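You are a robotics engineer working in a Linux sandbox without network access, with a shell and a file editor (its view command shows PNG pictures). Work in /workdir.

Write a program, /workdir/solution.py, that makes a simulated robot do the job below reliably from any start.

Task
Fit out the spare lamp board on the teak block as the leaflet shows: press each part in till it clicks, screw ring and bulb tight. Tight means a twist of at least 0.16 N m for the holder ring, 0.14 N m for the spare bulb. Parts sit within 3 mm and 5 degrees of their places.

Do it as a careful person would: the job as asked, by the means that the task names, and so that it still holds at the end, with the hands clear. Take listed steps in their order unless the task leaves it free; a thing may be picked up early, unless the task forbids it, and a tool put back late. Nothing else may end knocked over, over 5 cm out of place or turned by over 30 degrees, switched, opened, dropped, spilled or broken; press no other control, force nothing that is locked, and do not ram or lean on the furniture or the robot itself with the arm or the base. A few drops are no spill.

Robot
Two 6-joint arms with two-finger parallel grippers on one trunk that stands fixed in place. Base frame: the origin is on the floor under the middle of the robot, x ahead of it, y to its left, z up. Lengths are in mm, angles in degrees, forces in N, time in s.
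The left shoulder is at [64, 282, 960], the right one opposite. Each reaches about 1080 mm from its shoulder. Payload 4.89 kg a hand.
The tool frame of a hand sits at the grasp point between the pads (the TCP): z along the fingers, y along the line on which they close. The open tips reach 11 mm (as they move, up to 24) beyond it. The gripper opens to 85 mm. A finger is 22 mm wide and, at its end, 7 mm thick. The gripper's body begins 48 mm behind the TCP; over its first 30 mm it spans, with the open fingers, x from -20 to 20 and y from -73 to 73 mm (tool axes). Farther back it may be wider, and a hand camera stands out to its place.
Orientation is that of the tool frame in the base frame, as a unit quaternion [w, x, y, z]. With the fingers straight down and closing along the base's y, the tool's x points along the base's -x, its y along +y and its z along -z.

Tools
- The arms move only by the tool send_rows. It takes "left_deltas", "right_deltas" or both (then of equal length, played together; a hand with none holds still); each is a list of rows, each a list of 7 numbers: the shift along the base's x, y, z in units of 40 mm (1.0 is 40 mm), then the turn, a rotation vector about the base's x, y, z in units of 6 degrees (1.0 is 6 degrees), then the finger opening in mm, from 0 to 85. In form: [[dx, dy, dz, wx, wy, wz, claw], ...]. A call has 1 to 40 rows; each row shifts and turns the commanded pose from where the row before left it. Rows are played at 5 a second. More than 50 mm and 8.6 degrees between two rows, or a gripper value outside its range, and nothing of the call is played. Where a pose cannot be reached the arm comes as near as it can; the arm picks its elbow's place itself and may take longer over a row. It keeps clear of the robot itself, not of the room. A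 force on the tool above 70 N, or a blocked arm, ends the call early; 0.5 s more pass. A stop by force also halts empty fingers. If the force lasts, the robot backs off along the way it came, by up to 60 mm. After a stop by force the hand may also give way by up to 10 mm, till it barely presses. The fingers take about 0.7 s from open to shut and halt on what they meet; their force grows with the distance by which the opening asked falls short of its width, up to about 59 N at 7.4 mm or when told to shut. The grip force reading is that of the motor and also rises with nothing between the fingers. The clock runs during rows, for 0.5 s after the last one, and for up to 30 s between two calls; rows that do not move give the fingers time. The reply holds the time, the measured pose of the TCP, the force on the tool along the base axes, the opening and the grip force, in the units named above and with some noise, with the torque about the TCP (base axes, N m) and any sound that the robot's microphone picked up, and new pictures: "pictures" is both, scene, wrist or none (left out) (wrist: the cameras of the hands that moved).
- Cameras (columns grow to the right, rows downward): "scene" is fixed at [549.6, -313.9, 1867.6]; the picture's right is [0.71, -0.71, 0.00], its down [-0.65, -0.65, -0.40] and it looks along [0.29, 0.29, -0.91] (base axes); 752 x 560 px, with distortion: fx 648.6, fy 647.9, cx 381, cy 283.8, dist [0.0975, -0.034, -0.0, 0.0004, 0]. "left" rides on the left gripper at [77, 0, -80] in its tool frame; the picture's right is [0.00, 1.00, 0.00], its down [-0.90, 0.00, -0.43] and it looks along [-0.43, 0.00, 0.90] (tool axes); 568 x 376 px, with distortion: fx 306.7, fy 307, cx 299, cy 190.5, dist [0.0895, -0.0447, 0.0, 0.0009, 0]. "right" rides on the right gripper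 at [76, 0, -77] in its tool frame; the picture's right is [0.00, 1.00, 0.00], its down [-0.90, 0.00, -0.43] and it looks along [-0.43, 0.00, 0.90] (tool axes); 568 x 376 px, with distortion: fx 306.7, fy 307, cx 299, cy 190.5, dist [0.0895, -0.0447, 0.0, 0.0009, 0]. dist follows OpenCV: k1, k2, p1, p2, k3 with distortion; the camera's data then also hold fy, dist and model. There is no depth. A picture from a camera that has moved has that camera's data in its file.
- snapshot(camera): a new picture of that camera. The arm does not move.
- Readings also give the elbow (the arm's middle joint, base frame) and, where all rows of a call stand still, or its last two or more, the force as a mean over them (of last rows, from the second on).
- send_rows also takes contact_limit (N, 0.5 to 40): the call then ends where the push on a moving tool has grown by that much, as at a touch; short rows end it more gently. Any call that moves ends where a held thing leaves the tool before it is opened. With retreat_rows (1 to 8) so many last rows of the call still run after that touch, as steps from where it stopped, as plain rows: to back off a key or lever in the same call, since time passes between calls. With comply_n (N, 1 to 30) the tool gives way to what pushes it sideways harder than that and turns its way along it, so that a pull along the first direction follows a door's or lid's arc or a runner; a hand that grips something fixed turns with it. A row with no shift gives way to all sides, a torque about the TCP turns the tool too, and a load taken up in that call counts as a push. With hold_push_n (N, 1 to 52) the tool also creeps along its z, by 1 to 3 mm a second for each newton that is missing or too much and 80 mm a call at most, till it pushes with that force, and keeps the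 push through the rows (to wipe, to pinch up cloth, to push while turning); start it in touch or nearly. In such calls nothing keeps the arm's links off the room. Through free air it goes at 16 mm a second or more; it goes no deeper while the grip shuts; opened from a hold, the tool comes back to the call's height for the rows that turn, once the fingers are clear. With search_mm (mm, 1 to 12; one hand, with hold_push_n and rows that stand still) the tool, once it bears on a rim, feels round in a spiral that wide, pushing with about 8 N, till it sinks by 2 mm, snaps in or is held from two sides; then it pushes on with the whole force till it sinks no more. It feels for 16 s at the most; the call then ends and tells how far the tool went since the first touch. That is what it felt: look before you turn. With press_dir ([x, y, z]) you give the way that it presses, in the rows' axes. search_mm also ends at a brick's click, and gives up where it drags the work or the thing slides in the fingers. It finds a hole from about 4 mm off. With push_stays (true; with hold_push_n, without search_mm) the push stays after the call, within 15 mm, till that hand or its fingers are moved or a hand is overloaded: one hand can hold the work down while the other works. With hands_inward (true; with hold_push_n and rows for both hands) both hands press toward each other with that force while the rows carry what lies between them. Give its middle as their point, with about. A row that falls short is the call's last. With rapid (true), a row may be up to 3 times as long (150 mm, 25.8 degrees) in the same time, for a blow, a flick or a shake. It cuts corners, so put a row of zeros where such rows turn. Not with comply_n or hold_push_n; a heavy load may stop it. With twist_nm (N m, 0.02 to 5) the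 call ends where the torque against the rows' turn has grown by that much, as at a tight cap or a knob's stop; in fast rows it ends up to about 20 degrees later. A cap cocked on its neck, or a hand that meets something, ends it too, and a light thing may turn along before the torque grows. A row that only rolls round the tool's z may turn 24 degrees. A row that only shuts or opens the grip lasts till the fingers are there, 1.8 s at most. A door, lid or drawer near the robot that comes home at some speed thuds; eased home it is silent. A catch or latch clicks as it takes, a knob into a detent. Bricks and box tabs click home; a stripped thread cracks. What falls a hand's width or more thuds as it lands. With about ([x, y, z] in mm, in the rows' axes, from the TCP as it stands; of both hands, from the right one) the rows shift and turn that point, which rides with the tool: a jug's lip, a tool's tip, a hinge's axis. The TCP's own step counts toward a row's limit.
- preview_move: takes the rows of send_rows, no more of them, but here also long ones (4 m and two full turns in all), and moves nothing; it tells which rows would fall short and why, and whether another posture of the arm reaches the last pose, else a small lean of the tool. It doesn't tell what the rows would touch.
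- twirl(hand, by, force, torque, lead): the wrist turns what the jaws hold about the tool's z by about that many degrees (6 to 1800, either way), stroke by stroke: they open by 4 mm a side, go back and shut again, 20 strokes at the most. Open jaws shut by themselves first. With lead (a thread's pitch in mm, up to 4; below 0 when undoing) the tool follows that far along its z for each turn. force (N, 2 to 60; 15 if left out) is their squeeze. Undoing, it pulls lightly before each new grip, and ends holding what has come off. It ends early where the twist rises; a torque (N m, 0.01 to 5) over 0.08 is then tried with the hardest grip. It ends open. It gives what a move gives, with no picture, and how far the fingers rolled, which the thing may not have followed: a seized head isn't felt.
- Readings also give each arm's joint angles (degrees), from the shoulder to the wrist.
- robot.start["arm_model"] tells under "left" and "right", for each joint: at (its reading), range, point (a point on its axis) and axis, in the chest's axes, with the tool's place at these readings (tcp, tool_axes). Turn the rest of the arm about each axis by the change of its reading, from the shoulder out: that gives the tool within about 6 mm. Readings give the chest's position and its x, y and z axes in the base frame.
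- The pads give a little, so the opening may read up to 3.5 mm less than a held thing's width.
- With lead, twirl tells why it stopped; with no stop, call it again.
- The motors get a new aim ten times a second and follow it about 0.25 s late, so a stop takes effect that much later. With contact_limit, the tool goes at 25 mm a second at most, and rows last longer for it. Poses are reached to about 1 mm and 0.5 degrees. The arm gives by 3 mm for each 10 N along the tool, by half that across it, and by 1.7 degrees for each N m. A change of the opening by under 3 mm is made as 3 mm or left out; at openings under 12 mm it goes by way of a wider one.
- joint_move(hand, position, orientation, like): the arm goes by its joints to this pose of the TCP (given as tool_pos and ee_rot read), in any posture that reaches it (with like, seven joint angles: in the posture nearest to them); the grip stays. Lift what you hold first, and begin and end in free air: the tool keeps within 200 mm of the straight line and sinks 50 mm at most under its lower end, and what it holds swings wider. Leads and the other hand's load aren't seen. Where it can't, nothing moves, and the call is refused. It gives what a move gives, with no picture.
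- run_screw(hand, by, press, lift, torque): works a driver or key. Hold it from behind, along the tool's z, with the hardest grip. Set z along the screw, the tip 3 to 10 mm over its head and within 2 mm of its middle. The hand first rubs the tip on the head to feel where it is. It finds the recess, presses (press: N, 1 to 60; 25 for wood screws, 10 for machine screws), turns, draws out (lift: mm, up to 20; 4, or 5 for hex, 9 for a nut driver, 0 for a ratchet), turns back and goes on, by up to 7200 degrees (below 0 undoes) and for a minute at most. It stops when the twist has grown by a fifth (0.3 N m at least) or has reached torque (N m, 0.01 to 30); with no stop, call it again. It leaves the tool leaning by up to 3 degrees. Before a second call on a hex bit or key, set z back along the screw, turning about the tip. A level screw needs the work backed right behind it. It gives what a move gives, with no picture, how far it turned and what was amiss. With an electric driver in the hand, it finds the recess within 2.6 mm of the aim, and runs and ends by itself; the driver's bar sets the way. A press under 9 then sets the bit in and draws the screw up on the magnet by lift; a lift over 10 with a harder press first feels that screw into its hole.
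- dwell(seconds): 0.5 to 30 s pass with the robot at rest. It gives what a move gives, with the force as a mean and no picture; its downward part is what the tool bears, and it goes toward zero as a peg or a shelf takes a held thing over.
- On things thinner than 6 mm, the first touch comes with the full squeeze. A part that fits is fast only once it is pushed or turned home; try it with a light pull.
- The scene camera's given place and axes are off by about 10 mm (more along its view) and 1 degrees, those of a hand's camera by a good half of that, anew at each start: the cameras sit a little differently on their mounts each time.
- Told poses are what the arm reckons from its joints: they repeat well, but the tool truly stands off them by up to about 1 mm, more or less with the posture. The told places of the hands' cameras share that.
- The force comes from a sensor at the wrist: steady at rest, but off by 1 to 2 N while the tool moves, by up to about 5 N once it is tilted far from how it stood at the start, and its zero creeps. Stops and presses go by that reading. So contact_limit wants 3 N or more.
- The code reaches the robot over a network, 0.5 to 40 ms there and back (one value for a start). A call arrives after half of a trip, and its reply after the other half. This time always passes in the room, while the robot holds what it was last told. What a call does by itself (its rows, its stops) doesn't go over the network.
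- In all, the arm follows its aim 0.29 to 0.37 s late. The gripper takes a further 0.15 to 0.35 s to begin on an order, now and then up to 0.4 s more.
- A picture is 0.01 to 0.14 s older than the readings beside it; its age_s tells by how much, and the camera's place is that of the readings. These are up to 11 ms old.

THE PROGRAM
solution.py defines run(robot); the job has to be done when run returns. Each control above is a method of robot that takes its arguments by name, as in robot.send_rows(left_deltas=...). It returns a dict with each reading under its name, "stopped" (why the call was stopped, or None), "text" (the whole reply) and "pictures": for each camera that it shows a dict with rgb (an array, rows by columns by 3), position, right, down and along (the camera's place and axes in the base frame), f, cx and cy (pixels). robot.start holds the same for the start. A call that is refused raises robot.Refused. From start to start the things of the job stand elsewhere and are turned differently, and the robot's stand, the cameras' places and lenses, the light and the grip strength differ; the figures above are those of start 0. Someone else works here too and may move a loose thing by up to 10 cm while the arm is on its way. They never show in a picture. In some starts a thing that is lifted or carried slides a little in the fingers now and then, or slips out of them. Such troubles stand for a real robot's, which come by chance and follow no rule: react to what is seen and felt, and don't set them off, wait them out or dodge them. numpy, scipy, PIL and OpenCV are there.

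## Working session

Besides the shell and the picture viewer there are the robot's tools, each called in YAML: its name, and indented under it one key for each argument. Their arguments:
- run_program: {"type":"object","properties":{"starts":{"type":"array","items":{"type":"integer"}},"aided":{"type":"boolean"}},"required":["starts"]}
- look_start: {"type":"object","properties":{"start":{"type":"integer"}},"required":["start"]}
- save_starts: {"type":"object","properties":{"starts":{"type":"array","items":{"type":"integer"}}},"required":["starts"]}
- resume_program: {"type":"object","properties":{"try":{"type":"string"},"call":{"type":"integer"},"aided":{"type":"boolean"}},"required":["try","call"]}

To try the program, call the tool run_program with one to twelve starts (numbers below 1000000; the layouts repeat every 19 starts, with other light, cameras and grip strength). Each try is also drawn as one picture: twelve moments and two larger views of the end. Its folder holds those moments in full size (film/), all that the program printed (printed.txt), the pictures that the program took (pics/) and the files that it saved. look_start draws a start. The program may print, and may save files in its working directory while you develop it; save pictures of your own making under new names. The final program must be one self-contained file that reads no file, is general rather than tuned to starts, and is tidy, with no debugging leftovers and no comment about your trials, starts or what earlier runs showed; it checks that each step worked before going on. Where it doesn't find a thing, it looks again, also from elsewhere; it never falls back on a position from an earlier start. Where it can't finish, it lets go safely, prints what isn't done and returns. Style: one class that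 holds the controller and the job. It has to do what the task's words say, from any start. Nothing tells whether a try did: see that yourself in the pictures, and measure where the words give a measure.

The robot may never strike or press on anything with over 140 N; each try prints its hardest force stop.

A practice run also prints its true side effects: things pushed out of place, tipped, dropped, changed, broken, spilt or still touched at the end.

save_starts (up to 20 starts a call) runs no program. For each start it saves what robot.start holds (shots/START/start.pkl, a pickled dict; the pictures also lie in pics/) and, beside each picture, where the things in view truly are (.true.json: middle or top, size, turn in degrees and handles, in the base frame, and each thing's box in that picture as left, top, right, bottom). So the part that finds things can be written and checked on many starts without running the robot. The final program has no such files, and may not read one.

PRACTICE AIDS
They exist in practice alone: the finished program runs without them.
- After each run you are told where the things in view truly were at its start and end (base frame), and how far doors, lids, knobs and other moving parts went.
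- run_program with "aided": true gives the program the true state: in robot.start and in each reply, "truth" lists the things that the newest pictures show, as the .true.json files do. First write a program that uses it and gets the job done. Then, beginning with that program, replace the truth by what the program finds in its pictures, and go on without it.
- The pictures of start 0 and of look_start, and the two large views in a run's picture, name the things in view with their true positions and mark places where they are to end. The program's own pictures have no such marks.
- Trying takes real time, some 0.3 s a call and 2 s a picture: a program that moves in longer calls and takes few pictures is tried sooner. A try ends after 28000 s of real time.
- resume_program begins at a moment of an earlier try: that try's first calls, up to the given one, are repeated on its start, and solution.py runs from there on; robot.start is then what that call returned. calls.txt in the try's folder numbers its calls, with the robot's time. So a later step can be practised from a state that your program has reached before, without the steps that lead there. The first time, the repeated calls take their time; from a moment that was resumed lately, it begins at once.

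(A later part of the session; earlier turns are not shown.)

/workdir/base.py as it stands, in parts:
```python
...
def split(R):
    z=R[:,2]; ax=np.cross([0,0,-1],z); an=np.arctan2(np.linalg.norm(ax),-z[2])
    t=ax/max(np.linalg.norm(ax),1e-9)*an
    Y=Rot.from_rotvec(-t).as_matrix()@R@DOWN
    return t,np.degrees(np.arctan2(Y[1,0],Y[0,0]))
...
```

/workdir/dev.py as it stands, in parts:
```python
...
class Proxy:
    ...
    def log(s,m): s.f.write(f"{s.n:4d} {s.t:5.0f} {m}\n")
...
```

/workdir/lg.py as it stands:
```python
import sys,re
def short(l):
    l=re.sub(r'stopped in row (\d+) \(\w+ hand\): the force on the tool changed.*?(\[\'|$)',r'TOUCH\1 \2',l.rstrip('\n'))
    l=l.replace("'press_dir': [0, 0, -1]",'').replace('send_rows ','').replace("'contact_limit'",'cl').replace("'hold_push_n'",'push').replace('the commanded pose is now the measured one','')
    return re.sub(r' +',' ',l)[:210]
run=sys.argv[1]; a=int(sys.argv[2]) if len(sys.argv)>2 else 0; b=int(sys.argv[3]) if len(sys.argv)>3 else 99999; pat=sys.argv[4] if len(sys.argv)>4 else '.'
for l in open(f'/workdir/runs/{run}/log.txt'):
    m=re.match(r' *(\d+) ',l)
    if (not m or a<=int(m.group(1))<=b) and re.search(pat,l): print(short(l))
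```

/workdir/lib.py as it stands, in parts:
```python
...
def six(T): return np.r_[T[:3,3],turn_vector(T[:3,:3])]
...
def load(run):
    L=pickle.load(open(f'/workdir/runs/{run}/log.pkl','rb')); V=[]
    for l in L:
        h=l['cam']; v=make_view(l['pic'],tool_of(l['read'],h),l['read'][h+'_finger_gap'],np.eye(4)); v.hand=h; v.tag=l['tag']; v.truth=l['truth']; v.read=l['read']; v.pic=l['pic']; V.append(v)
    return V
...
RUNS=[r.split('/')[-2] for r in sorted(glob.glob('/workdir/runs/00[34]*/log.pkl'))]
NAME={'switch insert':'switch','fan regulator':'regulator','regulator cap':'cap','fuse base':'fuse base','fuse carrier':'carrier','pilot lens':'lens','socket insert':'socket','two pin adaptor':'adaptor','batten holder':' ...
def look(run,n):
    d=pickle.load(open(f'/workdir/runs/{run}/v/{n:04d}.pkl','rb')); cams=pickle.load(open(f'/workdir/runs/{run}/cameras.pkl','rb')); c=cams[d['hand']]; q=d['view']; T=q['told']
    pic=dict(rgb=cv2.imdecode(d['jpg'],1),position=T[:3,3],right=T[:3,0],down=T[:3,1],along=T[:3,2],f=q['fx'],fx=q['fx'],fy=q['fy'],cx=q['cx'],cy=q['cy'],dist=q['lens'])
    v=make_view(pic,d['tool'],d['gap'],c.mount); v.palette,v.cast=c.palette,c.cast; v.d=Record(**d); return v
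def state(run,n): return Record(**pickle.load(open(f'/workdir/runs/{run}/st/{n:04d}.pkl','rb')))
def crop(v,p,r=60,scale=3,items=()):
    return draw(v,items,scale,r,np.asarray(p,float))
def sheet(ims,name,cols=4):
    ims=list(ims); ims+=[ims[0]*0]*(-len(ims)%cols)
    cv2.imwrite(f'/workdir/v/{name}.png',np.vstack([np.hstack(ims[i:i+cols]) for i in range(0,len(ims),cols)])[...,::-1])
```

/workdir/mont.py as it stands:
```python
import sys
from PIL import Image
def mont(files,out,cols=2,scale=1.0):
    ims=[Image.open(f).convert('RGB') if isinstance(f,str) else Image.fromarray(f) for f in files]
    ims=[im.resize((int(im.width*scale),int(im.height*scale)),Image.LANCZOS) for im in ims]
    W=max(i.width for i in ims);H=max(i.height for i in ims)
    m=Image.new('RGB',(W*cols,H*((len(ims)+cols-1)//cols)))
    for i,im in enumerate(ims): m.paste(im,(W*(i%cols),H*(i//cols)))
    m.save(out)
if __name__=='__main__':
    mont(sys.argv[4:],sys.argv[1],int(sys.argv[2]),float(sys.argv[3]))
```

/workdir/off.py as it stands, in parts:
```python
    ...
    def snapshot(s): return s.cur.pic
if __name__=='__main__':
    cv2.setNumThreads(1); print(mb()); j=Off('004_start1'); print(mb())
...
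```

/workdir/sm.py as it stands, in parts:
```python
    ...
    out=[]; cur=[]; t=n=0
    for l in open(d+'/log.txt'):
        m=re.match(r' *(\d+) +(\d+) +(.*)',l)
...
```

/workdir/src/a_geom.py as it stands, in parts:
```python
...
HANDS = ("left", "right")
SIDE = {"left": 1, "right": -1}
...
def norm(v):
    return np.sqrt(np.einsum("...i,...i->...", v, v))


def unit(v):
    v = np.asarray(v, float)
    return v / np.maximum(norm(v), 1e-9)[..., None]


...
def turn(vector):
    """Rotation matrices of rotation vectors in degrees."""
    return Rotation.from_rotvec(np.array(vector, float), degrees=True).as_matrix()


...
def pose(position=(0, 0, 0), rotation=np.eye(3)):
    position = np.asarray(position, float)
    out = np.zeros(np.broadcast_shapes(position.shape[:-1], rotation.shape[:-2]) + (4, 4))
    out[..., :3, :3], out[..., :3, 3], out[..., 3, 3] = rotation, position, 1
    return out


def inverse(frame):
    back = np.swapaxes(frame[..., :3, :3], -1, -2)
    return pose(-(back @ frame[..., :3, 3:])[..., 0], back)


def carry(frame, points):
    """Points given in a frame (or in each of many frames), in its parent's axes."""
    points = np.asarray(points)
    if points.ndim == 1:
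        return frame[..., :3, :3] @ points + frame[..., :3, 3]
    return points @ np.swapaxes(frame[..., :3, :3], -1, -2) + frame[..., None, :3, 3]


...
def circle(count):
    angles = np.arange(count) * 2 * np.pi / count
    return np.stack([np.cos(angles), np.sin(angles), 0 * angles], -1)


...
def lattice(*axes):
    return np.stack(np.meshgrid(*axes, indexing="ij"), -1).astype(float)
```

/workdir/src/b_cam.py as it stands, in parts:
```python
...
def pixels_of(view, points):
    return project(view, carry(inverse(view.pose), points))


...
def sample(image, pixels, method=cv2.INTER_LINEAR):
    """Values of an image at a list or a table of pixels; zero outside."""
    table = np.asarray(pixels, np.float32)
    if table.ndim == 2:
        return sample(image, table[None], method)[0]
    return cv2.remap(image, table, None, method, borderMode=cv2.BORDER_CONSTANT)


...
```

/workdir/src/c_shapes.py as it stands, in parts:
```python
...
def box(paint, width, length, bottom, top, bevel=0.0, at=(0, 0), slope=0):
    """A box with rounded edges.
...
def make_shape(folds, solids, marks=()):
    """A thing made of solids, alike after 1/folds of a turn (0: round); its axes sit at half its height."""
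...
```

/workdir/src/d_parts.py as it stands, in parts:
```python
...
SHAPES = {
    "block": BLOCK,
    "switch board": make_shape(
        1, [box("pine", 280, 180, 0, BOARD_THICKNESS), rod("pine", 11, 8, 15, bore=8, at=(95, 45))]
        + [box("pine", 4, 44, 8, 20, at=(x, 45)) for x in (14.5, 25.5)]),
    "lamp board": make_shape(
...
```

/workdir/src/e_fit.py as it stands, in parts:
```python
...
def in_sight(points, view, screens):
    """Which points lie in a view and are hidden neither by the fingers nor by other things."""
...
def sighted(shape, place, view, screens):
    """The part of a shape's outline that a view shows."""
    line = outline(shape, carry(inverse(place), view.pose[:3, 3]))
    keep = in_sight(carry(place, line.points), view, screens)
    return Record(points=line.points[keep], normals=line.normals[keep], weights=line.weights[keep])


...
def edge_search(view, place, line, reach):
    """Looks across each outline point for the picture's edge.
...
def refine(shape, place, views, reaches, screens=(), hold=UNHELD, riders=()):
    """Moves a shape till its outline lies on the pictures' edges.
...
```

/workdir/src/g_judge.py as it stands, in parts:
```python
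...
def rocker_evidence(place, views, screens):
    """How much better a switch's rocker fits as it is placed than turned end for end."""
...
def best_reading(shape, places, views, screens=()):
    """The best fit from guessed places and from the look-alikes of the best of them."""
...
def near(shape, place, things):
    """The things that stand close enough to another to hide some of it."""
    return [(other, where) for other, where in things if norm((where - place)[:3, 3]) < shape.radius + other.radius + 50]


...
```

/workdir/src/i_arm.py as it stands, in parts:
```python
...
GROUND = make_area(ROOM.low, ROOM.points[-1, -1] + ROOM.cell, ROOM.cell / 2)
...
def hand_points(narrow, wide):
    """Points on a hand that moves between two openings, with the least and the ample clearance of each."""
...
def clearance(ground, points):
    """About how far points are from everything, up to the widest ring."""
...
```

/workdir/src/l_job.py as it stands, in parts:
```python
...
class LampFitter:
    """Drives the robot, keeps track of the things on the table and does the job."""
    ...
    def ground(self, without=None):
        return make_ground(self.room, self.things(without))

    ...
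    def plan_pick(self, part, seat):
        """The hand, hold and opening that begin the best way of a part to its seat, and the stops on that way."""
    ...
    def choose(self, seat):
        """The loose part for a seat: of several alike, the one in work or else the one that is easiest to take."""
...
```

```bash
cd /workdir && python lg.py 014_start9 90 300 'plan|pick|TROUBLE|locate|load|stop |DONE|sink|sits' | cut -c1-170; cat > t1.py <<'EOF'
from lib import *
ims=[]
for n in (156,158,160,187):
    v=look('014_start2',n); it=[(SHAPES['switch board'],v.d.places['switch board'])]+[(SHAPES[k],p) for k,p in v.d.loose if norm(p[:3,3]-(795,328,780))<100]
    ims.append(crop(v,(795,328,780),90,1.7,it))
sheet(ims,'a')
EOF
python t1.py
```

```text
 91 205 load d[ 0.2 0. -0.2] r[ 0. -0.7 -0. ] scores [0.54, 0.15, 0.17, 0.35, 0.42, 0.24] err[ 0.8 0.1 -0.1] -1 -0
 92 206 sink True calls 1 at [-0.5 -0.6 -0.2] least 2.5
 98 217 locate switch left [741. 38. 797.] up[-0.05, 0.0, 1.0] score 0.52 moved 9.1 2deg rocker 3 err[ 1. -1. -0.] 3 179 WRONG
 98 217 sits False [ 0.3 0.4 1.5 4.4 -0.2 -178.9]
 98 217 plan left t3hi w50.0 open64.0 cost 3.1 stops 0 cpu0.1
 105 230 pick gap 50.0 hover-correction [ 0. -0.1 0.2 -0.5 0.6 0.1]
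 105 230 stop SEAT [741.2 38.5 799.5] up[-0.0, 0.0, 1.0] t0hi depth 12.0
 107 236 load d[-0.6 0. -0.4] r[ 0. 0.6 -0. ] scores [0.4, 0.06, 0.04, 0.07, 0.28, 0.26] err[ 0.2 -0.7 0.8] -4 -180 WRONG
 109 238 load d[-0.5 0. -0.3] r[0. 1.6 0. ] scores [0.5, 0.05, 0.14, 0.15, 0.34, 0.28] err[-0.1 -0.9 0.6] -2 180 WRONG
 111 240 sink True calls 1 at [ 0.3 -0.1 -1.1] least 8.5
 117 250 locate switch left [741.1 38.3 797.6] up[0.03, 0.02, 1.0] score 0.63 moved 1.4 3deg rocker 7 err[ 1.1 -0.7 0.6] 2 0
 117 250 sits False [ -0.2 0.4 1.7 -3.1 -1.7 -179. ]
 117 250 plan left t2hi w50.0 open64.0 cost 3.2 stops 0 cpu0.1
 124 266 pick gap 50.0 hover-correction [-0.1 -0.4 -0.1 -0.6 3. -0.6]
 124 266 stop SEAT [740.8 38.6 798.3] up[-0.0, 0.0, 1.0] t0hi depth 13.5
 126 272 load d[-0.2 0. -0.2] r[-0. 0.1 0. ] scores [0.38, 0.06, 0.1, 0.06, 0.25, 0.27] err[ 0.6 -0.5 0.8] -1 0
 128 274 load d[-0.1 0. -0. ] r[-0. 0.4 0. ] scores [0.45, 0.12, 0.18, 0.16, 0.36, 0.24] err[-0.2 -1. 0.2] -1 0
 132 279 sink True calls 1 at [-0.2 0. -0.4] least 10.0
 138 289 locate switch left [742.4 38.5 797.3] up[-0.02, 0.01, 1.0] score 0.58 moved 1.7 2deg rocker 1 err[1.4 0.5 0.3] 1 0
 138 289 sits True [-0.5 -0.5 1.7 0.3 1.3 0.1]
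 146 307 DONE switch 142s cpu 43
 150 319 locate switch left [701.1 470.2 772.4] up[1.0, -0.01, 0.02] score 0.38 moved 0.8 3deg rocker 3 err[0.1 0.2 0.4] -1 0
 150 319 plan left t1hi w50.0 open64.0 cost 8.7 stops 324 cpu2.7
 157 338 pick gap 50.0 hover-correction [-0.2 0.1 -0.2 0.2 0.2 -0.3]
 157 338 stop hop [640. 210. 779.7] up[1.0, 0.0, 0.1] t6lo
 159 342 load d[0.1 0. 0.2] r[ 0. -0.4 0. ] scores [0.57, 0.03, 0.1, 0.07, 0.36, 0.28] err[ 0.7 -0.8 0.2] -1 0
 167 354 locate switch left [639.2 208.9 779.6] up[0.97, -0.0, 0.25] score 0.56 moved 1.4 8deg rocker 7 err[ 0.2 -0.1 -0.4] -2 0
 167 354 plan left t26lo w50.0 open64.0 cost 4.0 stops 0 cpu0.1
 174 367 pick gap 50.0 hover-correction [-0.2 0.4 -0. -0.1 -1.2 0.1]
 174 367 stop SEAT [704.3 24.7 805.6] up[-0.0, 0.0, 1.0] t50hi depth 6.0
 176 371 load d[-0.3 0. -0.3] r[-0. -0.1 0. ] scores [0.56, 0.21, 0.2, 0.16, 0.46, 0.5] err[0.7 0.2 0.2] -0 0
 178 373 load d[-0.2 0. -0.2] r[-0. -0.4 0. ] scores [0.6, 0.15, 0.09, 0.15, 0.49, 0.32] err[1.2 0.4 0.7] -1 -0
 188 385 sink True calls 2 at [ 0.3 -0. -3.9] least 2.5
 194 396 locate switch left [704.4 24.5 797. ] up[-0.03, 0.0, 1.0] score 0.50 moved 5.2 1deg rocker 1 err[ 0.4 -0.5 0. ] 2 -180 WRONG
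 194 396 sits False [ 0.3 0. 1.6 2.5 -0.1 -178.7]
 194 396 plan left t2hi w50.0 open64.0 cost 2.9 stops 0 cpu0.1
 201 408 pick gap 50.0 hover-correction [-0.3 -0.3 0.3 -0.5 2.1 0. ]
 201 408 stop SEAT [704.7 24.6 798. ] up[-0.0, 0.0, 1.0] t0hi depth 13.5
 203 414 load d[-0.4 0. -0.3] r[ 0. 0.7 -0. ] scores [0.36, 0.05, 0.13, 0.06, 0.27, 0.28] err[ 1. -0.2 0.3] -3 -180 WRONG
 205 416 load d[-0.3 0. -0.2] r[ 0. 1.5 -0. ] scores [0.48, 0.06, 0.18, 0.15, 0.29, 0.27] err[ 0.9 -0.8 0.5] -2 179 WRONG
 210 422 sink True calls 1 at [-0.2 0.1 -0.1] least 10.0
 216 433 locate switch left [705.3 25.3 797.4] up[0.03, -0.0, 1.0] score 0.59 moved 1.7 3deg rocker 8 err[1.3 0.3 0.4] 2 -0
 216 433 sits False [ -0.5 0.1 1.5 2.5 -0.2 179.5]
 216 433 plan left t2hi w50.0 open64.0 cost 2.9 stops 0 cpu0.1
 223 446 pick gap 50.0 hover-correction [-0.2 -0.3 -0.1 0.1 -0.4 0.2]
 223 446 stop SEAT [704.8 25.2 798.3] up[-0.0, 0.0, 1.0] t0hi depth 13.5
 225 452 load d[0.6 0. 0.3] r[-0. -0.2 0. ] scores [0.45, 0.06, 0.07, 0.16, 0.28, 0.28] err[ 0.2 0.4 -0.4] -2 0
 227 454 load d[0.8 0. 0.2] r[-0. -0.3 0. ] scores [0.48, 0.08, 0.06, 0.15, 0.38, 0.33] err[ 0.5 0.3 -0. ] -2 0
 239 470 sink True calls 4 at [-1.1 0.1 -0.4] least 10.0
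 245 480 locate switch left [704.9 24.4 797.4] up[-0.03, 0.0, 1.0] score 0.47 moved 1.1 2deg rocker 0 err[ 0.9 -0.6 0.4] 2 180 WRONG
 245 480 sits False [ 0. 0.2 1.8 -3.4 0.2 179.9]
 245 480 plan left t2hi w50.0 open64.0 cost 2.9 stops 0 cpu0.1
 252 492 pick gap 50.0 hover-correction [ 0.1 0.5 -0.1 -0.4 -1.8 0.1]
 252 492 stop SEAT [704.9 24.7 799.6] up[-0.0, 0.0, 1.0] t0hi depth 12.0
 254 498 load d[0.7 0. 0.2] r[-0. -0.2 -0. ] scores [0.39, 0.07, 0.2, 0.28, 0.14, 0.3] err[ 0.6 0.4 -0.3] 0 179 WRONG
 256 500 load d[1. 0. 0.2] r[-0. -0.5 -0. ] scores [0.44, 0.12, 0.1, 0.14, 0.35, 0.32] err[ 1.3 0.5 -0.3] 0 179 WRONG
 261 507 sink True calls 2 at [-0.1 -0.2 -2.7] least 8.5
 267 517 locate switch left [705.8 24.4 797. ] up[-0.03, -0.01, 1.0] score 0.53 moved 0.9 1deg rocker 9 err[0.8 0.4 0. ] 2 0
 267 517 sits False [ -0.3 0.5 1.4 2.7 0.9 -179.6]
 267 517 plan left t2hi w50.0 open64.0 cost 3.2 stops 0 cpu0.1
 274 529 pick gap 50.0 hover-correction [ 0.2 -0.1 -0. -0.1 -3. -0.6]
 274 529 stop SEAT [705.4 24.7 798.1] up[-0.0, 0.0, 1.0] t0hi depth 13.5
 276 535 load d[0.8 0. 0.4] r[-0. -0.4 0. ] scores [0.41, 0.09, 0.17, 0.23, 0.21, 0.32] err[ 0.4 0.6 -1.1] -0 1
 278 537 load d[1. 0. 0.4] r[-0. -0.4 0. ] scores [0.43, 0.06, 0.11, 0.11, 0.35, 0.33] err[ 0.7 0.2 -1. ] -2 0
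 286 547 sink True calls 2 at [-0.6 0.1 -1.4] least 10.0
 292 558 locate switch left [706.5 24. 797.1] up[0.04, 0.01, 1.0] score 0.47 moved 1.4 2deg rocker 2 err[0.5 0. 0.1] 2 0
 292 558 sits True [-0.1 0.2 1.5 0.3 -2.2 0.2]
 299 572 DONE switch 265s cpu 53
```

View /workdir/v/a.png

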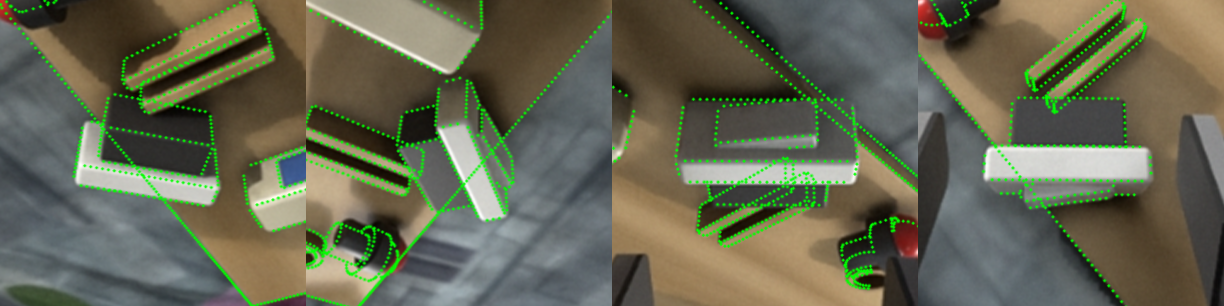

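```bash
cd /workdir && cat >> lib.py <<'EOF'
class _R:
    Refused=KeyError
    start={f'{h}_{k}':v for h in HANDS for k,v in dict(tool_pos=[500,300*SIDE[h],1050],ee_rot=[0,0,1,0],finger_gap=85).items()}
def job_at(run,n):
    j=LampFitter(_R()); j.__dict__.update(state(run,n).__dict__); j.cameras=pickle.load(open(f'/workdir/runs/{run}/cameras.pkl','rb')); return j
def gmap(g,c,r=80,sc=5,lo=755,hi=815):
    i=np.rint((np.array(c[:2])-GROUND.low)/GROUND.cell).astype(int); k=int(r/2)
    a=g[i[0]-k:i[0]+k,i[1]-k:i[1]+k,0]; im=cv2.applyColorMap(np.clip((a-lo)/(hi-lo)*255,0,255).astype(np.uint8),cv2.COLORMAP_TURBO)[...,::-1]
    im=np.ascontiguousarray(cv2.resize(im,None,fx=sc,fy=sc,interpolation=cv2.INTER_NEAREST))
    return im,lambda p:tuple(int(x) for x in ((((np.array(p[:2])-GROUND.low)/GROUND.cell-i+k+.5)*sc)[::-1]))
EOF
cat > t1.py <<'EOF'
from lib import *
j=job_at('014_start2',163); seat=j.waiting[0]; p=j.choose(seat); plan=j.plan_pick(p,seat); g=j.ground(p); T=p.place@plan.tool
print(j.table,six(j.places['switch board']),T[:3,3])
pts=hand_points(plan.width,plan.opening); W=carry(T,pts[:,:3]); c=clearance(g,W)
im,px=gmap(g,p.place[:3,3],100)
for w,k in zip(W,c):
    if w[2]<800: cv2.circle(im,px(w),2,(255,255,255) if k>5 else (255,0,0),-1)
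o=np.argsort(W[:,2])[:10]; print(np.c_[W[o],c[o]])
sheet([im],'a',1)
EOF
python t1.py; sed -n 1,75p src/c_shapes.py
```

```text
760.1806370593414 [721.24 323.87 769.44  -0.    -0.   -90.02] [802.2  334.57 798.71]
[[825.78 312.41 774.91  11.  ]
 [820.99 316.8  774.95   7.51]
 [782.64 351.92 775.25   7.81]
 [777.85 356.31 775.29   7.  ]
 [829.29 310.31 776.39  16.21]
 [824.5  314.7  776.43  11.  ]
 [780.26 355.22 776.77   9.33]
 [775.46 359.61 776.81   5.  ]
 [822.54 308.84 777.56  10.12]
 [817.74 313.23 777.6   10.15]]


# ---------------------------------------------------------------- shapes

PAINTS = ("white", "cream", "grey", "dark", "red", "blue", "brown", "teak", "pine", "brass", "any")
SPACING = 2.0


def spread(start, end, spacing=SPACING):
    count = max(1, int(norm(np.subtract(end, start)) / spacing + 0.43))
    return start + np.subtract(end, start) * ((np.arange(count) + 0.5) / count)[:, None]


def table_of(*columns):
    """Rows made of columns, each given once or for every row."""
    columns = [np.atleast_2d(np.asarray(column, float)) for column in columns]
    count = max(len(column) for column in columns)
    return np.hstack([np.broadcast_to(column, (count, column.shape[1])) for column in columns])


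def box(paint, width, length, bottom, top, bevel=0.0, at=(0, 0), slope=0):
    """A box with rounded edges.

    A solid has a signed distance, edge rows (point, tangent, the two faces' normals, radius,
    how well the edge shows from the front, paint) and skin rows (point, normal, paint).
    """
    frame = pose((*at, (bottom + top) / 2), turn(slope * X))
    back, axes = inverse(frame), frame[:3, :3].T
    core = np.array([width, length, top - bottom]) / 2 - bevel
    edges, skin = [], []
    for i, j, k in ((0, 1, 2), (1, 2, 0), (2, 0, 1)):
        along = axes[i] * core[i]
        for a, b in product((1, -1), repeat=2):
            middle = frame[:3, 3] + a * axes[j] * core[j] + b * axes[k] * core[k]
            edges.append(table_of(spread(middle - along, middle + along), axes[i], a * axes[j], b * axes[k],
                                  bevel, 0.5 / (1 + bevel ** 2), PAINTS.index(paint)))
        first, second = (spread(-axes[n] * core[n], axes[n] * core[n], 3) for n in (j, k))
        face = frame[:3, 3] + (first[:, None] + second).reshape(-1, 3)
        for a in (1, -1):
            skin.append(table_of(face + a * axes[i] * (core[i] + bevel), a * axes[i], PAINTS.index(paint)))

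    def distance(points):
        beyond = np.abs(carry(back, points)) - core
        deepest = np.maximum(np.maximum(beyond[..., 0], beyond[..., 1]), beyond[..., 2])
        return norm(np.maximum(beyond, 0)) + np.minimum(deepest, 0) - bevel
    return Record(distance=distance, edges=np.vstack(edges), skin=np.vstack(skin))


def lathe(paint, profile, at=(0, 0)):
    """A solid turned from a convex profile of (radius, height) corners, outward first."""
    profile, origin = np.array(profile, float), np.array([*at, 0.0])
    ahead = np.roll(profile, -1, 0)
    normals = unit((ahead - profile)[:, ::-1] * [1, -1])
    count = int(np.clip(2 * np.pi * profile[:, 0].max() / SPACING, 10, 64))
    out = circle(count)
    half_step = turn(180 / count * Z)
    edges, skin = [], []

    def swept(flat, spokes=out):
        return flat[0] * spokes + flat[1] * Z
    for corner, end, normal, before in zip(profile, ahead, normals, np.roll(normals, 1, 0)):
        if corner[0] > 0:
            edges.append(table_of(origin + swept(corner), np.cross(Z, out), swept(normal), swept(before),
                                  0, 0.5 * (normal @ before < 0.5), PAINTS.index(paint)))
        if normal[0] > 0.01:
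            edges += [table_of(origin + swept(point), swept(unit(end - corner)), swept(normal, out @ half_step),
                               swept(normal, out @ half_step.T), 0, 0, PAINTS.index(paint))
                      for point in spread(corner, end)]
        if max(corner[0], end[0]) > 0:
            for point in spread(corner, end, 3):
                spokes = circle(int(2 * point[0]) + 1)
                skin.append(table_of(origin + swept(point, spokes), swept(normal, spokes), PAINTS.index(paint)))
    faces = [(normal, normal @ corner) for normal, corner, end in zip(normals, profile, ahead)
             if max(corner[0], end[0]) > 0]
```

View /workdir/v/a.png

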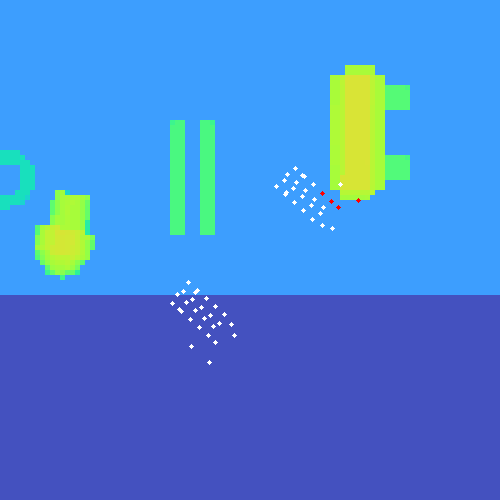

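```bash
cd /workdir && cat > t1.py <<'EOF'
from lib import *
ims=[]
for run,ns in (('014_start9',(96,98,115,117,192,194,243,245)),('014_start2',(96,98,146,148))):
  for n in ns:
    v=look(run,n); p=min((p for k,p in v.d.loose if k=='switch'),key=lambda p:norm(p[:3,3]-v.d.places['block'][:3,3]))
    ims.append(crop(v,p[:3,3]+10*Z,50,3))
sheet(ims,'a')
EOF
python t1.py; cat src/e_fit.py
```

```text
# ---------------------------------------------------------------- fitting shapes to pictures

UNHELD = np.zeros((6, 6))


def contrast(view):
    """Colour gradients of a view (rows, columns, 2 x 3), relative to the local brightness."""
    if not hasattr(view, "slopes"):
        image = cv2.GaussianBlur(view.rgb.astype(np.float32), (0, 0), 0.7)
        level = cv2.GaussianBlur(image.mean(-1), (0, 0), 3)[..., None] + 40
        view.slopes = [cv2.Sobel(image, cv2.CV_32F, *order) / (8 * level) for order in ((1, 0), (0, 1))]
    return view.slopes


def in_sight(points, view, screens):
    """Which points lie in a view and are hidden neither by the fingers nor by other things."""
    if not len(points):
        return np.zeros(0, bool)
    keep = sample(view.free, pixels_of(view, points), cv2.INTER_NEAREST) > 0
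    for other, where in screens:
        back = inverse(where)
        keep[keep] = ~hidden(other, carry(back, points[keep]), carry(back, view.pose[:3, 3]))
    return keep


def sighted(shape, place, view, screens):
    """The part of a shape's outline that a view shows."""
    line = outline(shape, carry(inverse(place), view.pose[:3, 3]))
    keep = in_sight(carry(place, line.points), view, screens)
    return Record(points=line.points[keep], normals=line.normals[keep], weights=line.weights[keep])


def sighted_with(shape, riders, place, view, screens):
    """The outline of a shape and of the things that ride on it, in the shape's axes."""
    members = [(shape, np.eye(4)), *riders]
    placed = [(member, place @ offset) for member, offset in members]
    rows = []
    for index, (_, offset) in enumerate(members):
        line = sighted(*placed[index], view, [*screens, *placed[:index], *placed[index + 1:]])
        rows.append(np.c_[carry(offset, line.points), line.normals @ offset[:3, :3].T, line.weights])
    rows = np.vstack(rows)
    return Record(points=rows[:, :3], normals=rows[:, 3:6], weights=rows[:, 6])


def edge_search(view, place, line, reach):
    """Looks across each outline point for the picture's edge.

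    Returns the edges' offsets in mm along the normals, and their strengths from 0 to 1.
    """
    seen = inverse(view.pose) @ place
    pixels = project(view, carry(seen, line.points))
    across = project(view, carry(seen, line.points + line.normals)) - pixels
    scale, across = norm(across), unit(across)
    offsets = np.arange(-np.ceil(2.2 * reach) - 1, np.ceil(2.2 * reach) + 1.1, 1 if reach > 1.5 else 0.5)
    spots = pixels[:, None] + offsets[:, None] * across[:, None]
    slope_x, slope_y = (sample(slope, spots, cv2.INTER_CUBIC if reach <= 1.5 else cv2.INTER_LINEAR)
                        for slope in contrast(view))
    cos, sin = across[:, :1, None], across[:, 1:, None]
    steep, aslant = norm(slope_x * cos + slope_y * sin), norm(slope_y * cos - slope_x * sin)
    left, here, right = steep[:, :-2], steep[:, 1:-1], steep[:, 2:]
    strength = np.maximum(here - 1.5 * aslant[:, 1:-1] - 0.008, 0) / (here + 0.05) * (here > left) * (here >= right)
    fine = (right - left) / np.maximum(2 * (2 * here - left - right), 1e-9)
    found = offsets[1:-1] + np.clip(fine, -1, 1) * (offsets[1] - offsets[0])
    merit = strength * np.exp(-0.5 * (found / reach) ** 2)
    rows, best = np.arange(len(pixels)), merit.argmax(1)
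    return found[rows, best] / scale, merit[rows, best], scale


def refine(shape, place, views, reaches, screens=(), hold=UNHELD, riders=()):
    """Moves a shape till its outline lies on the pictures' edges.

    hold is the weight of the given place, for shifts (mm) and turns (radians) in the base axes.
    Returns the place and the share of the outline that was found, weighted by strength.
    """
    start, found = place, 0.0
    for step, reach in enumerate(reaches):
        if step % 3 == 0:
            lines = [(view, sighted_with(shape, riders, place, view, screens)) for view in views]
            lines = [(view, line) for view, line in lines if len(line.points) > 8]
        if not lines:
            break
        rows = []
        for view, line in lines:
            offsets, merit, scale = edge_search(view, place, line, reach)
            arms, normals = line.points @ place[:3, :3].T, line.normals @ place[:3, :3].T
            rows.append(np.c_[normals, np.cross(arms, normals), offsets, merit, scale, line.weights])
        rows = np.vstack(rows)
        slopes, (offsets, merit, scale, weights) = rows[:, :6], rows[:, 6:].T
        found = merit @ weights / weights.sum()
        gone = np.r_[place[:3, 3] - start[:3, 3], np.radians(turn_vector(place[:3, :3] @ start[:3, :3].T))]
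        damping = np.diag([1, 1, 1, *[shape.radius ** 2 / 2] * 3]) * 0.0005 * (weights @ scale ** 2)
        move = np.zeros(6)
        for _ in range(3):
            trust = weights * merit * scale ** 2 / (1 + ((offsets - slopes @ move) * scale / (0.6 * reach)) ** 2)
            move = np.linalg.solve(slopes.T @ (slopes * trust[:, None]) + damping * min(reach, 2) ** 2 / 8 + hold,
                                   slopes.T @ (trust * offsets) - hold @ gone)
        if shape.folds == 0:
            move[3:] -= place[:3, 2] * (place[:3, 2] @ move[3:])
        place = pose(place[:3, 3] + move[:3], turn(np.degrees(move[3:])) @ place[:3, :3])
    return place, found
```

View /workdir/v/a.png

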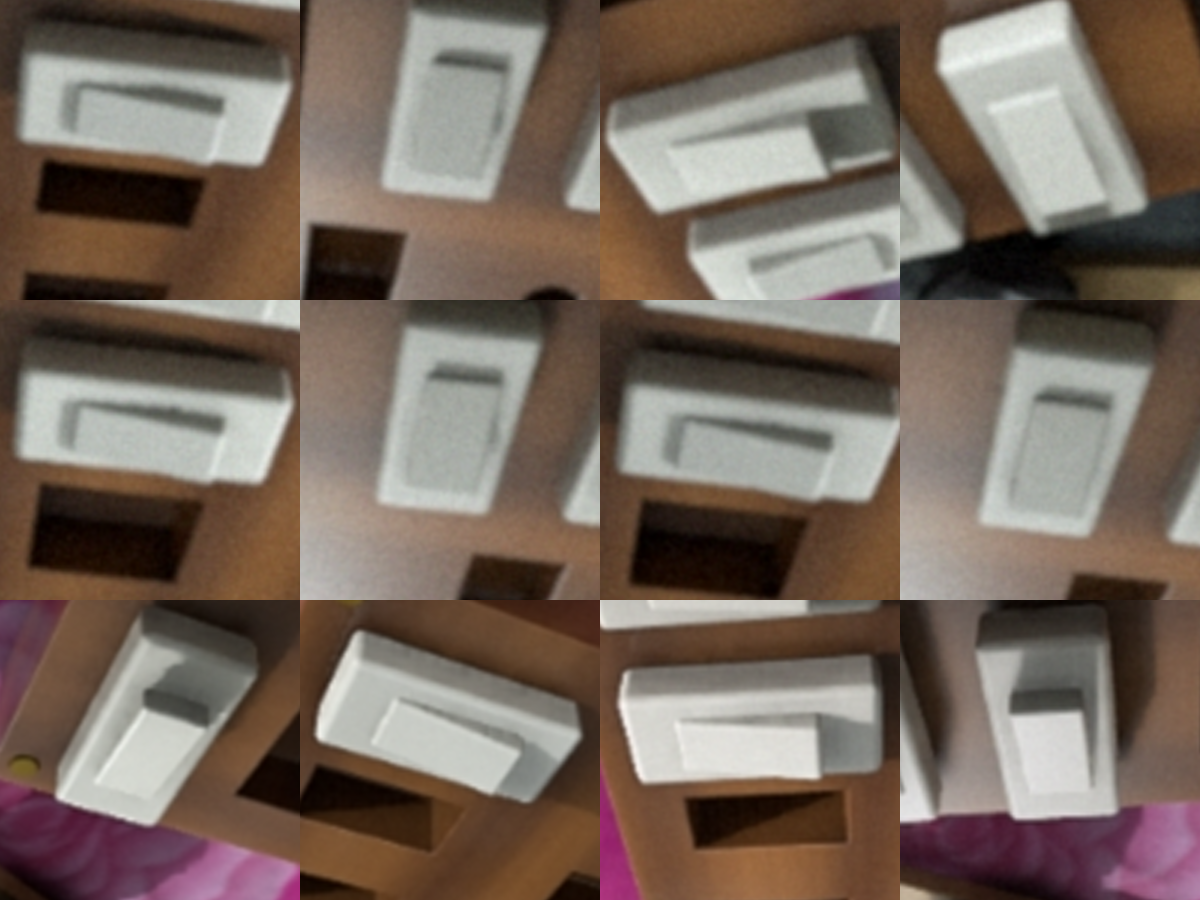

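```bash
cd /workdir && cat > t_sw2.py <<'EOF'
from lib import *
import re
cv2.setNumThreads(1)
PLAIN=make_shape(2,[box("dark", 18, 36, 0, 16, 1), box("white", 24, 50, 16, 27, 2)])
S=SHAPES['switch']; toplain=pose(PLAIN.middle-S.middle)
def data(prefixes):
    out=[]
    for d in sorted(sum([glob.glob(f'/workdir/runs/{p}*') for p in prefixes],[])):
        run=d.split('/')[-1]
        for l in open(d+'/log.txt'):
            m=re.match(r' *(\d+) +\d+ +locate switch \w+ \[([^\]]*)\]',l)
            if not m: continue
            n=int(m[1]); c=np.array(m[2].split(),float)
            if not os.path.exists(f'{d}/v/{n-2:04d}.pkl'): continue
            vs=[look(run,n-2),look(run,n)]; dd=vs[1].d
            ts=[t for v in vs for t in v.d.truth if t['name']=='switch insert' and norm(t['centre']-c)<4]
            if not ts: continue
            t=ts[0]; k,p=min(((k,p) for k,p in dd.loose if k=='switch'),key=lambda q:norm(q[1][:3,3]-c))
            others=[(SHAPES[k],q) for k,q in dd.loose if q is not p]+[(SHAPES[k],q) for k,q in dd.places.items()]+[(SHAPES[k],dd.places['block']@o) for k,o in dd.riders]
            up=t['tilt']<20
            if up: P=pose(c,turn(t['yaw']*Z))
            else:
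                P=pose(c,p[:3,:3]); P=best_reading(S,[P],vs,near(S,P,others)).place
                if P[2,0]<0: P=P@pose(rotation=turn(180*Z))
            sc=near(S,P,others)
            P=refine(PLAIN,P@toplain,vs,(4,3,2,2,1.5,1),sc)[0]@inverse(toplain)
            out.append(Record(run=run,n=n,views=vs,place=P,screens=sc,up=up))
    return out
if __name__=='__main__':
    D=data(['014']); print(len(D))
    for up in (1,0): print(np.sort([rocker_evidence(d.place,d.views,d.screens) for d in D if d.up==up]).round(0))
    for d in D:
        for v in d.views: del v.d
    def ev(par,reach=1.2,sub=None):
        w,l,z,s,y=par; sh=make_shape(1,[box("dark", 18, 36, 0, 16, 1), box("white", 24, 50, 16, 27, 2),box("white", w, l, z-5, z, 0.7, at=(0,y),slope=s)]); r=[]
        for d in D:
            e=[]
            for f in (0,180):
                g=d.place@pose(-S.middle)@pose(rotation=turn(f*Z))@pose(sh.middle); t=0
                for v in d.views:
                    ln=sighted(sh,g,v,d.screens); k=(ln.points+sh.middle)[:,2]>27.3
                    if k.any(): t+=edge_search(v,g,ln,reach)[1]@(ln.weights*k)
                e.append(t)
            r.append(e)
        return np.array(r)
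    par=np.array([14,28,30.4,7.4,0.]); best=ev(par,.8)[:,0].mean()
    for it in range(2):
        for i,st in enumerate((.6,.6,.4,1,.4)):
            for sg in (1,-1):
                while True:
                    q=par.copy(); q[i]+=sg*st/(1+it); e=ev(q,.8)[:,0].mean()
                    if e<=best: break
                    par,best=q,e
        print(par,best)
    up=np.array([d.up for d in D])
    for reach in (1.2,.8,.5):
        e=ev(par,reach); print(reach,np.sort((e[:,0]-e[:,1])[up]).round(0),np.sort((e[:,0]-e[:,1])[~up]).round(0))
EOF
time python t_sw2.py
```

```text
63
[-3. -1. -1.  0.  1.  1.  3.  3.  5.  6.  6.  7.  7.  7.  7.  7.  7.  7.  7.  7.  8.  8.  8.  8.  9.  9.  9.  9. 10. 11. 11.]
[ 1.  3.  3.  3.  4.  6.  6.  7.  7.  7.  7.  7.  8.  8.  9. 10. 10. 10. 10. 10. 10. 11. 11. 11. 11. 12. 13. 13. 14. 15. 15. 20.]
[14.6 27.4 30.8  6.4 -0.4] 15.49570214482084
[14.6 26.8 30.8  6.4 -0.2] 15.731041238108558
1.2 [-4. -3. -1. -1. -0.  1.  2.  3.  5.  7.  7.  7.  7.  8.  8.  9.  9. 10. 10. 10. 10. 10. 11. 11. 12. 12. 12. 13. 13. 13. 14.] [ 0.  2.  3.  5.  5.  6.  6.  6.  7.  7.  7.  7.  7.  8.  8.  8.  8.  8.  9.  9.  9. 10. 11. 11. 12. 12. 13. 13. 13. 14. 14. 19.]
0.8 [-4. -4. -1.  0.  1.  1.  1.  4.  5.  6.  7.  7.  7.  7.  8.  8.  9.  9.  9.  9. 10. 10. 10. 11. 11. 11. 11. 13. 13. 13. 14.] [-0.  1.  2.  4.  4.  4.  5.  5.  6.  6.  6.  7.  7.  7.  7.  7.  8.  8.  8.  8.  9.  9. 10. 10. 11. 11. 11. 13. 13. 13. 14. 17.]
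0.5 [-6. -4. -2. -1.  1.  1.  3.  4.  5.  5.  5.  5.  5.  6.  6.  6.  7.  7.  7.  7.  7.  8.  8.  8.  9.  9.  9. 10. 10. 11. 11.] [-0.  0.  1.  1.  2.  3.  3.  3.  3.  4.  4.  4.  5.  5.  5.  5.  5.  6.  7.  7.  7.  7.  8.  9.  9.  9.  9. 10. 10. 11. 13. 13.]
real	0m27.546s
user	0m28.680s
sys	0m2.310s
```

```bash
cd /workdir && cat > t_sw3.py <<'EOF'
from t_sw2 import *
D=data(['014']); up=np.array([d.up for d in D])
def faces(par,inset):
    w,l,z,s,y=par; F=pose((0,y,z),turn(s*X)); out=[]
    a=lambda h:np.arange(-h+inset,h-inset+.01,(2*h-2*inset)/np.ceil((2*h-2*inset)/.7)); dn=-np.arange(inset*.8,6,.5)
    for pts,nrm,ar in ((lattice(a(w/2),a(l/2),[0]),Z,.49),(lattice([w/2],a(l/2),dn),X,.35),(lattice([-w/2],a(l/2),dn),-X,.35),(lattice(a(w/2),[l/2],dn),Y,.35)):
        p=carry(F,pts.reshape(-1,3)); p=p[p[:,2]>27+inset*.6]; out.append((p-S.middle,F[:3,:3]@nrm,ar))
    return out
def rough(P,v,FS,screens,mode):
    g=np.log(cv2.GaussianBlur(v.rgb.astype(np.float32).mean(-1),(0,0),.6)+12); tot=0
    for p,n,ar in FS:
        W=carry(P,p); c=(P[:3,:3]@n)@unit(v.pose[:3,3]-W.mean(0))
        if c<.1: continue
        W=W[in_sight(W,v,screens)]
        if len(W)<5: continue
        b=sample(g,pixels_of(v,W)); r=np.abs(b-np.median(b))
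        tot+=ar*c*{1:r,2:r*r*10,3:np.minimum(r,.12),4:np.maximum(r-.015,0)}[mode].sum()
    return tot
if __name__=='__main__':
  for par in ([14,28,30.4,7.4,0.],[14.3,27.4,30.6,6.8,-.2]):
   for inset in (.5,.8):
    FS=faces(par,inset)
    for mode in (1,2,4):
        e=np.array([[[rough(d.place@pose(rotation=turn(f*Z)),v,FS,d.screens,mode) for v in d.views] for f in (0,180)] for d in D])
        r=np.log((e[:,1].sum(1)+1)/(e[:,0].sum(1)+1))*10
        print(par[2],inset,mode,np.sort(r[up])[:16].round(0),np.sort(r[~up])[:12].round(0))
EOF
time python t_sw3.py
```

```text
30.4 0.5 1 [1. 1. 1. 1. 2. 2. 2. 2. 3. 4. 4. 5. 5. 5. 5. 6.] [-5.  1.  1.  1.  2.  2.  2.  3.  3.  4.  4.  4.]
30.4 0.5 2 [ 3.  4.  4.  5.  5.  6.  7.  7.  8.  8.  9. 10. 11. 11. 11. 12.] [-8. -0.  2.  3.  4.  5.  7.  7.  7.  7.  8.  8.]
30.4 0.5 4 [1. 1. 2. 2. 2. 2. 3. 3. 3. 4. 5. 5. 6. 6. 6. 6.] [-5.  1.  1.  2.  2.  3.  3.  3.  3.  4.  4.  5.]
30.4 0.8 1 [1. 1. 2. 2. 2. 2. 2. 3. 4. 4. 5. 5. 6. 6. 7. 7.] [-5.  1.  2.  2.  2.  3.  3.  3.  3.  4.  4.  5.]
30.4 0.8 2 [ 5.  5.  5.  5.  6.  7.  8.  9.  9. 11. 11. 12. 14. 14. 15. 15.] [-9.  1.  4.  5.  5.  6.  8.  9.  9.  9. 10. 10.]
30.4 0.8 4 [2. 2. 2. 3. 3. 3. 3. 4. 5. 6. 6. 6. 7. 7. 8. 8.] [-5.  1.  2.  2.  3.  3.  4.  4.  4.  5.  5.  6.]
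30.6 0.5 1 [1. 1. 1. 1. 1. 2. 2. 2. 3. 4. 4. 5. 5. 6. 6. 6.] [-5.  0.  1.  1.  2.  2.  2.  2.  3.  3.  3.  3.]
30.6 0.5 2 [ 5.  5.  5.  5.  5.  6.  7.  7.  9.  9.  9. 10. 12. 12. 12. 13.] [-8.  1.  3.  3.  3.  4.  4.  4.  6.  6.  6.  7.]
30.6 0.5 4 [2. 2. 2. 2. 2. 2. 2. 3. 4. 4. 5. 6. 6. 7. 7. 7.] [-5.  0.  1.  1.  2.  2.  2.  3.  3.  3.  4.  4.]
30.6 0.8 1 [1. 2. 2. 2. 2. 2. 2. 3. 4. 4. 4. 6. 6. 7. 7. 8.] [-5.  1.  1.  2.  2.  2.  3.  3.  3.  3.  3.  4.]
30.6 0.8 2 [ 6.  6.  6.  7.  8.  8.  8.  9. 11. 12. 12. 13. 15. 16. 16. 16.] [-9.  1.  5.  5.  5.  5.  5.  6.  7.  7.  7.  9.]
30.6 0.8 4 [2. 2. 3. 3. 3. 3. 3. 4. 5. 6. 6. 7. 8. 8. 8. 9.] [-6.  1.  1.  2.  2.  2.  3.  3.  4.  4.  4.  5.]
real	0m31.651s
user	0m29.913s
sys	0m2.019s
```

```bash
cd /workdir && cat > t1.py <<'EOF'
from t_sw3 import *
FS=faces([14.3,27.4,30.6,6.8,-.2],.8)
e=np.array([[[rough(d.place@pose(rotation=turn(f*Z)),v,FS,d.screens,2) for v in d.views] for f in (0,180)] for d in D])
r=np.log((e[:,1].sum(1)+1)/(e[:,0].sum(1)+1))*10; r2=np.log((e[:,1]+.5)/(e[:,0]+.5)).sum(1)*5
ed=np.array([rocker_evidence(d.place,d.views,d.screens) for d in D])
for i in np.argsort(r+ed)[:12]: print(D[i].run,D[i].n,D[i].up,r[i].round(),r2[i].round(),ed[i].round(),e[i].round(1).tolist())
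print(np.sort(r2).round()[:14])
ims=[]
for i in np.argsort(r)[:2]: ims+=[crop(v,D[i].place[:3,3],50,3) for v in D[i].views]
sheet(ims,'a')
EOF
python t1.py
```

```text
014_start2 194 False -9.0 -5.0 3.0 [[4.5, 78.5], [4.1, 28.7]]
014_start9 98 True 6.0 3.0 -3.0 [[27.9, 8.5], [57.1, 7.6]]
014_start9 245 True 8.0 3.0 -1.0 [[24.0, 6.6], [61.2, 4.7]]
014_start9 194 True 8.0 5.0 -1.0 [[23.1, 7.0], [60.9, 7.2]]
014_start9 138 True 6.0 6.0 1.0 [[19.8, 9.1], [37.1, 16.6]]
014_start9 68 True 7.0 6.0 1.0 [[16.3, 7.0], [33.6, 12.3]]
014_start7 94 False 7.0 8.0 1.0 [[15.6, 34.0], [52.6, 47.6]]
014_start9 292 True 9.0 7.0 0.0 [[25.1, 5.1], [62.6, 9.8]]
014_start13 205 True 8.0 4.0 3.0 [[14.9, 4.3], [40.1, 3.8]]
014_start9 167 False 5.0 4.0 7.0 [[42.7, 29.0], [75.4, 38.2]]
014_start2 213 False 6.0 4.0 6.0 [[4.6, 35.5], [5.0, 68.4]]
014_start13 75 False 1.0 4.0 11.0 [[211.2, 18.6], [225.7, 41.4]]
[-5. -1. -0.  1.  3.  3.  4.  4.  4.  4.  4.  4.  4.  5.]
```

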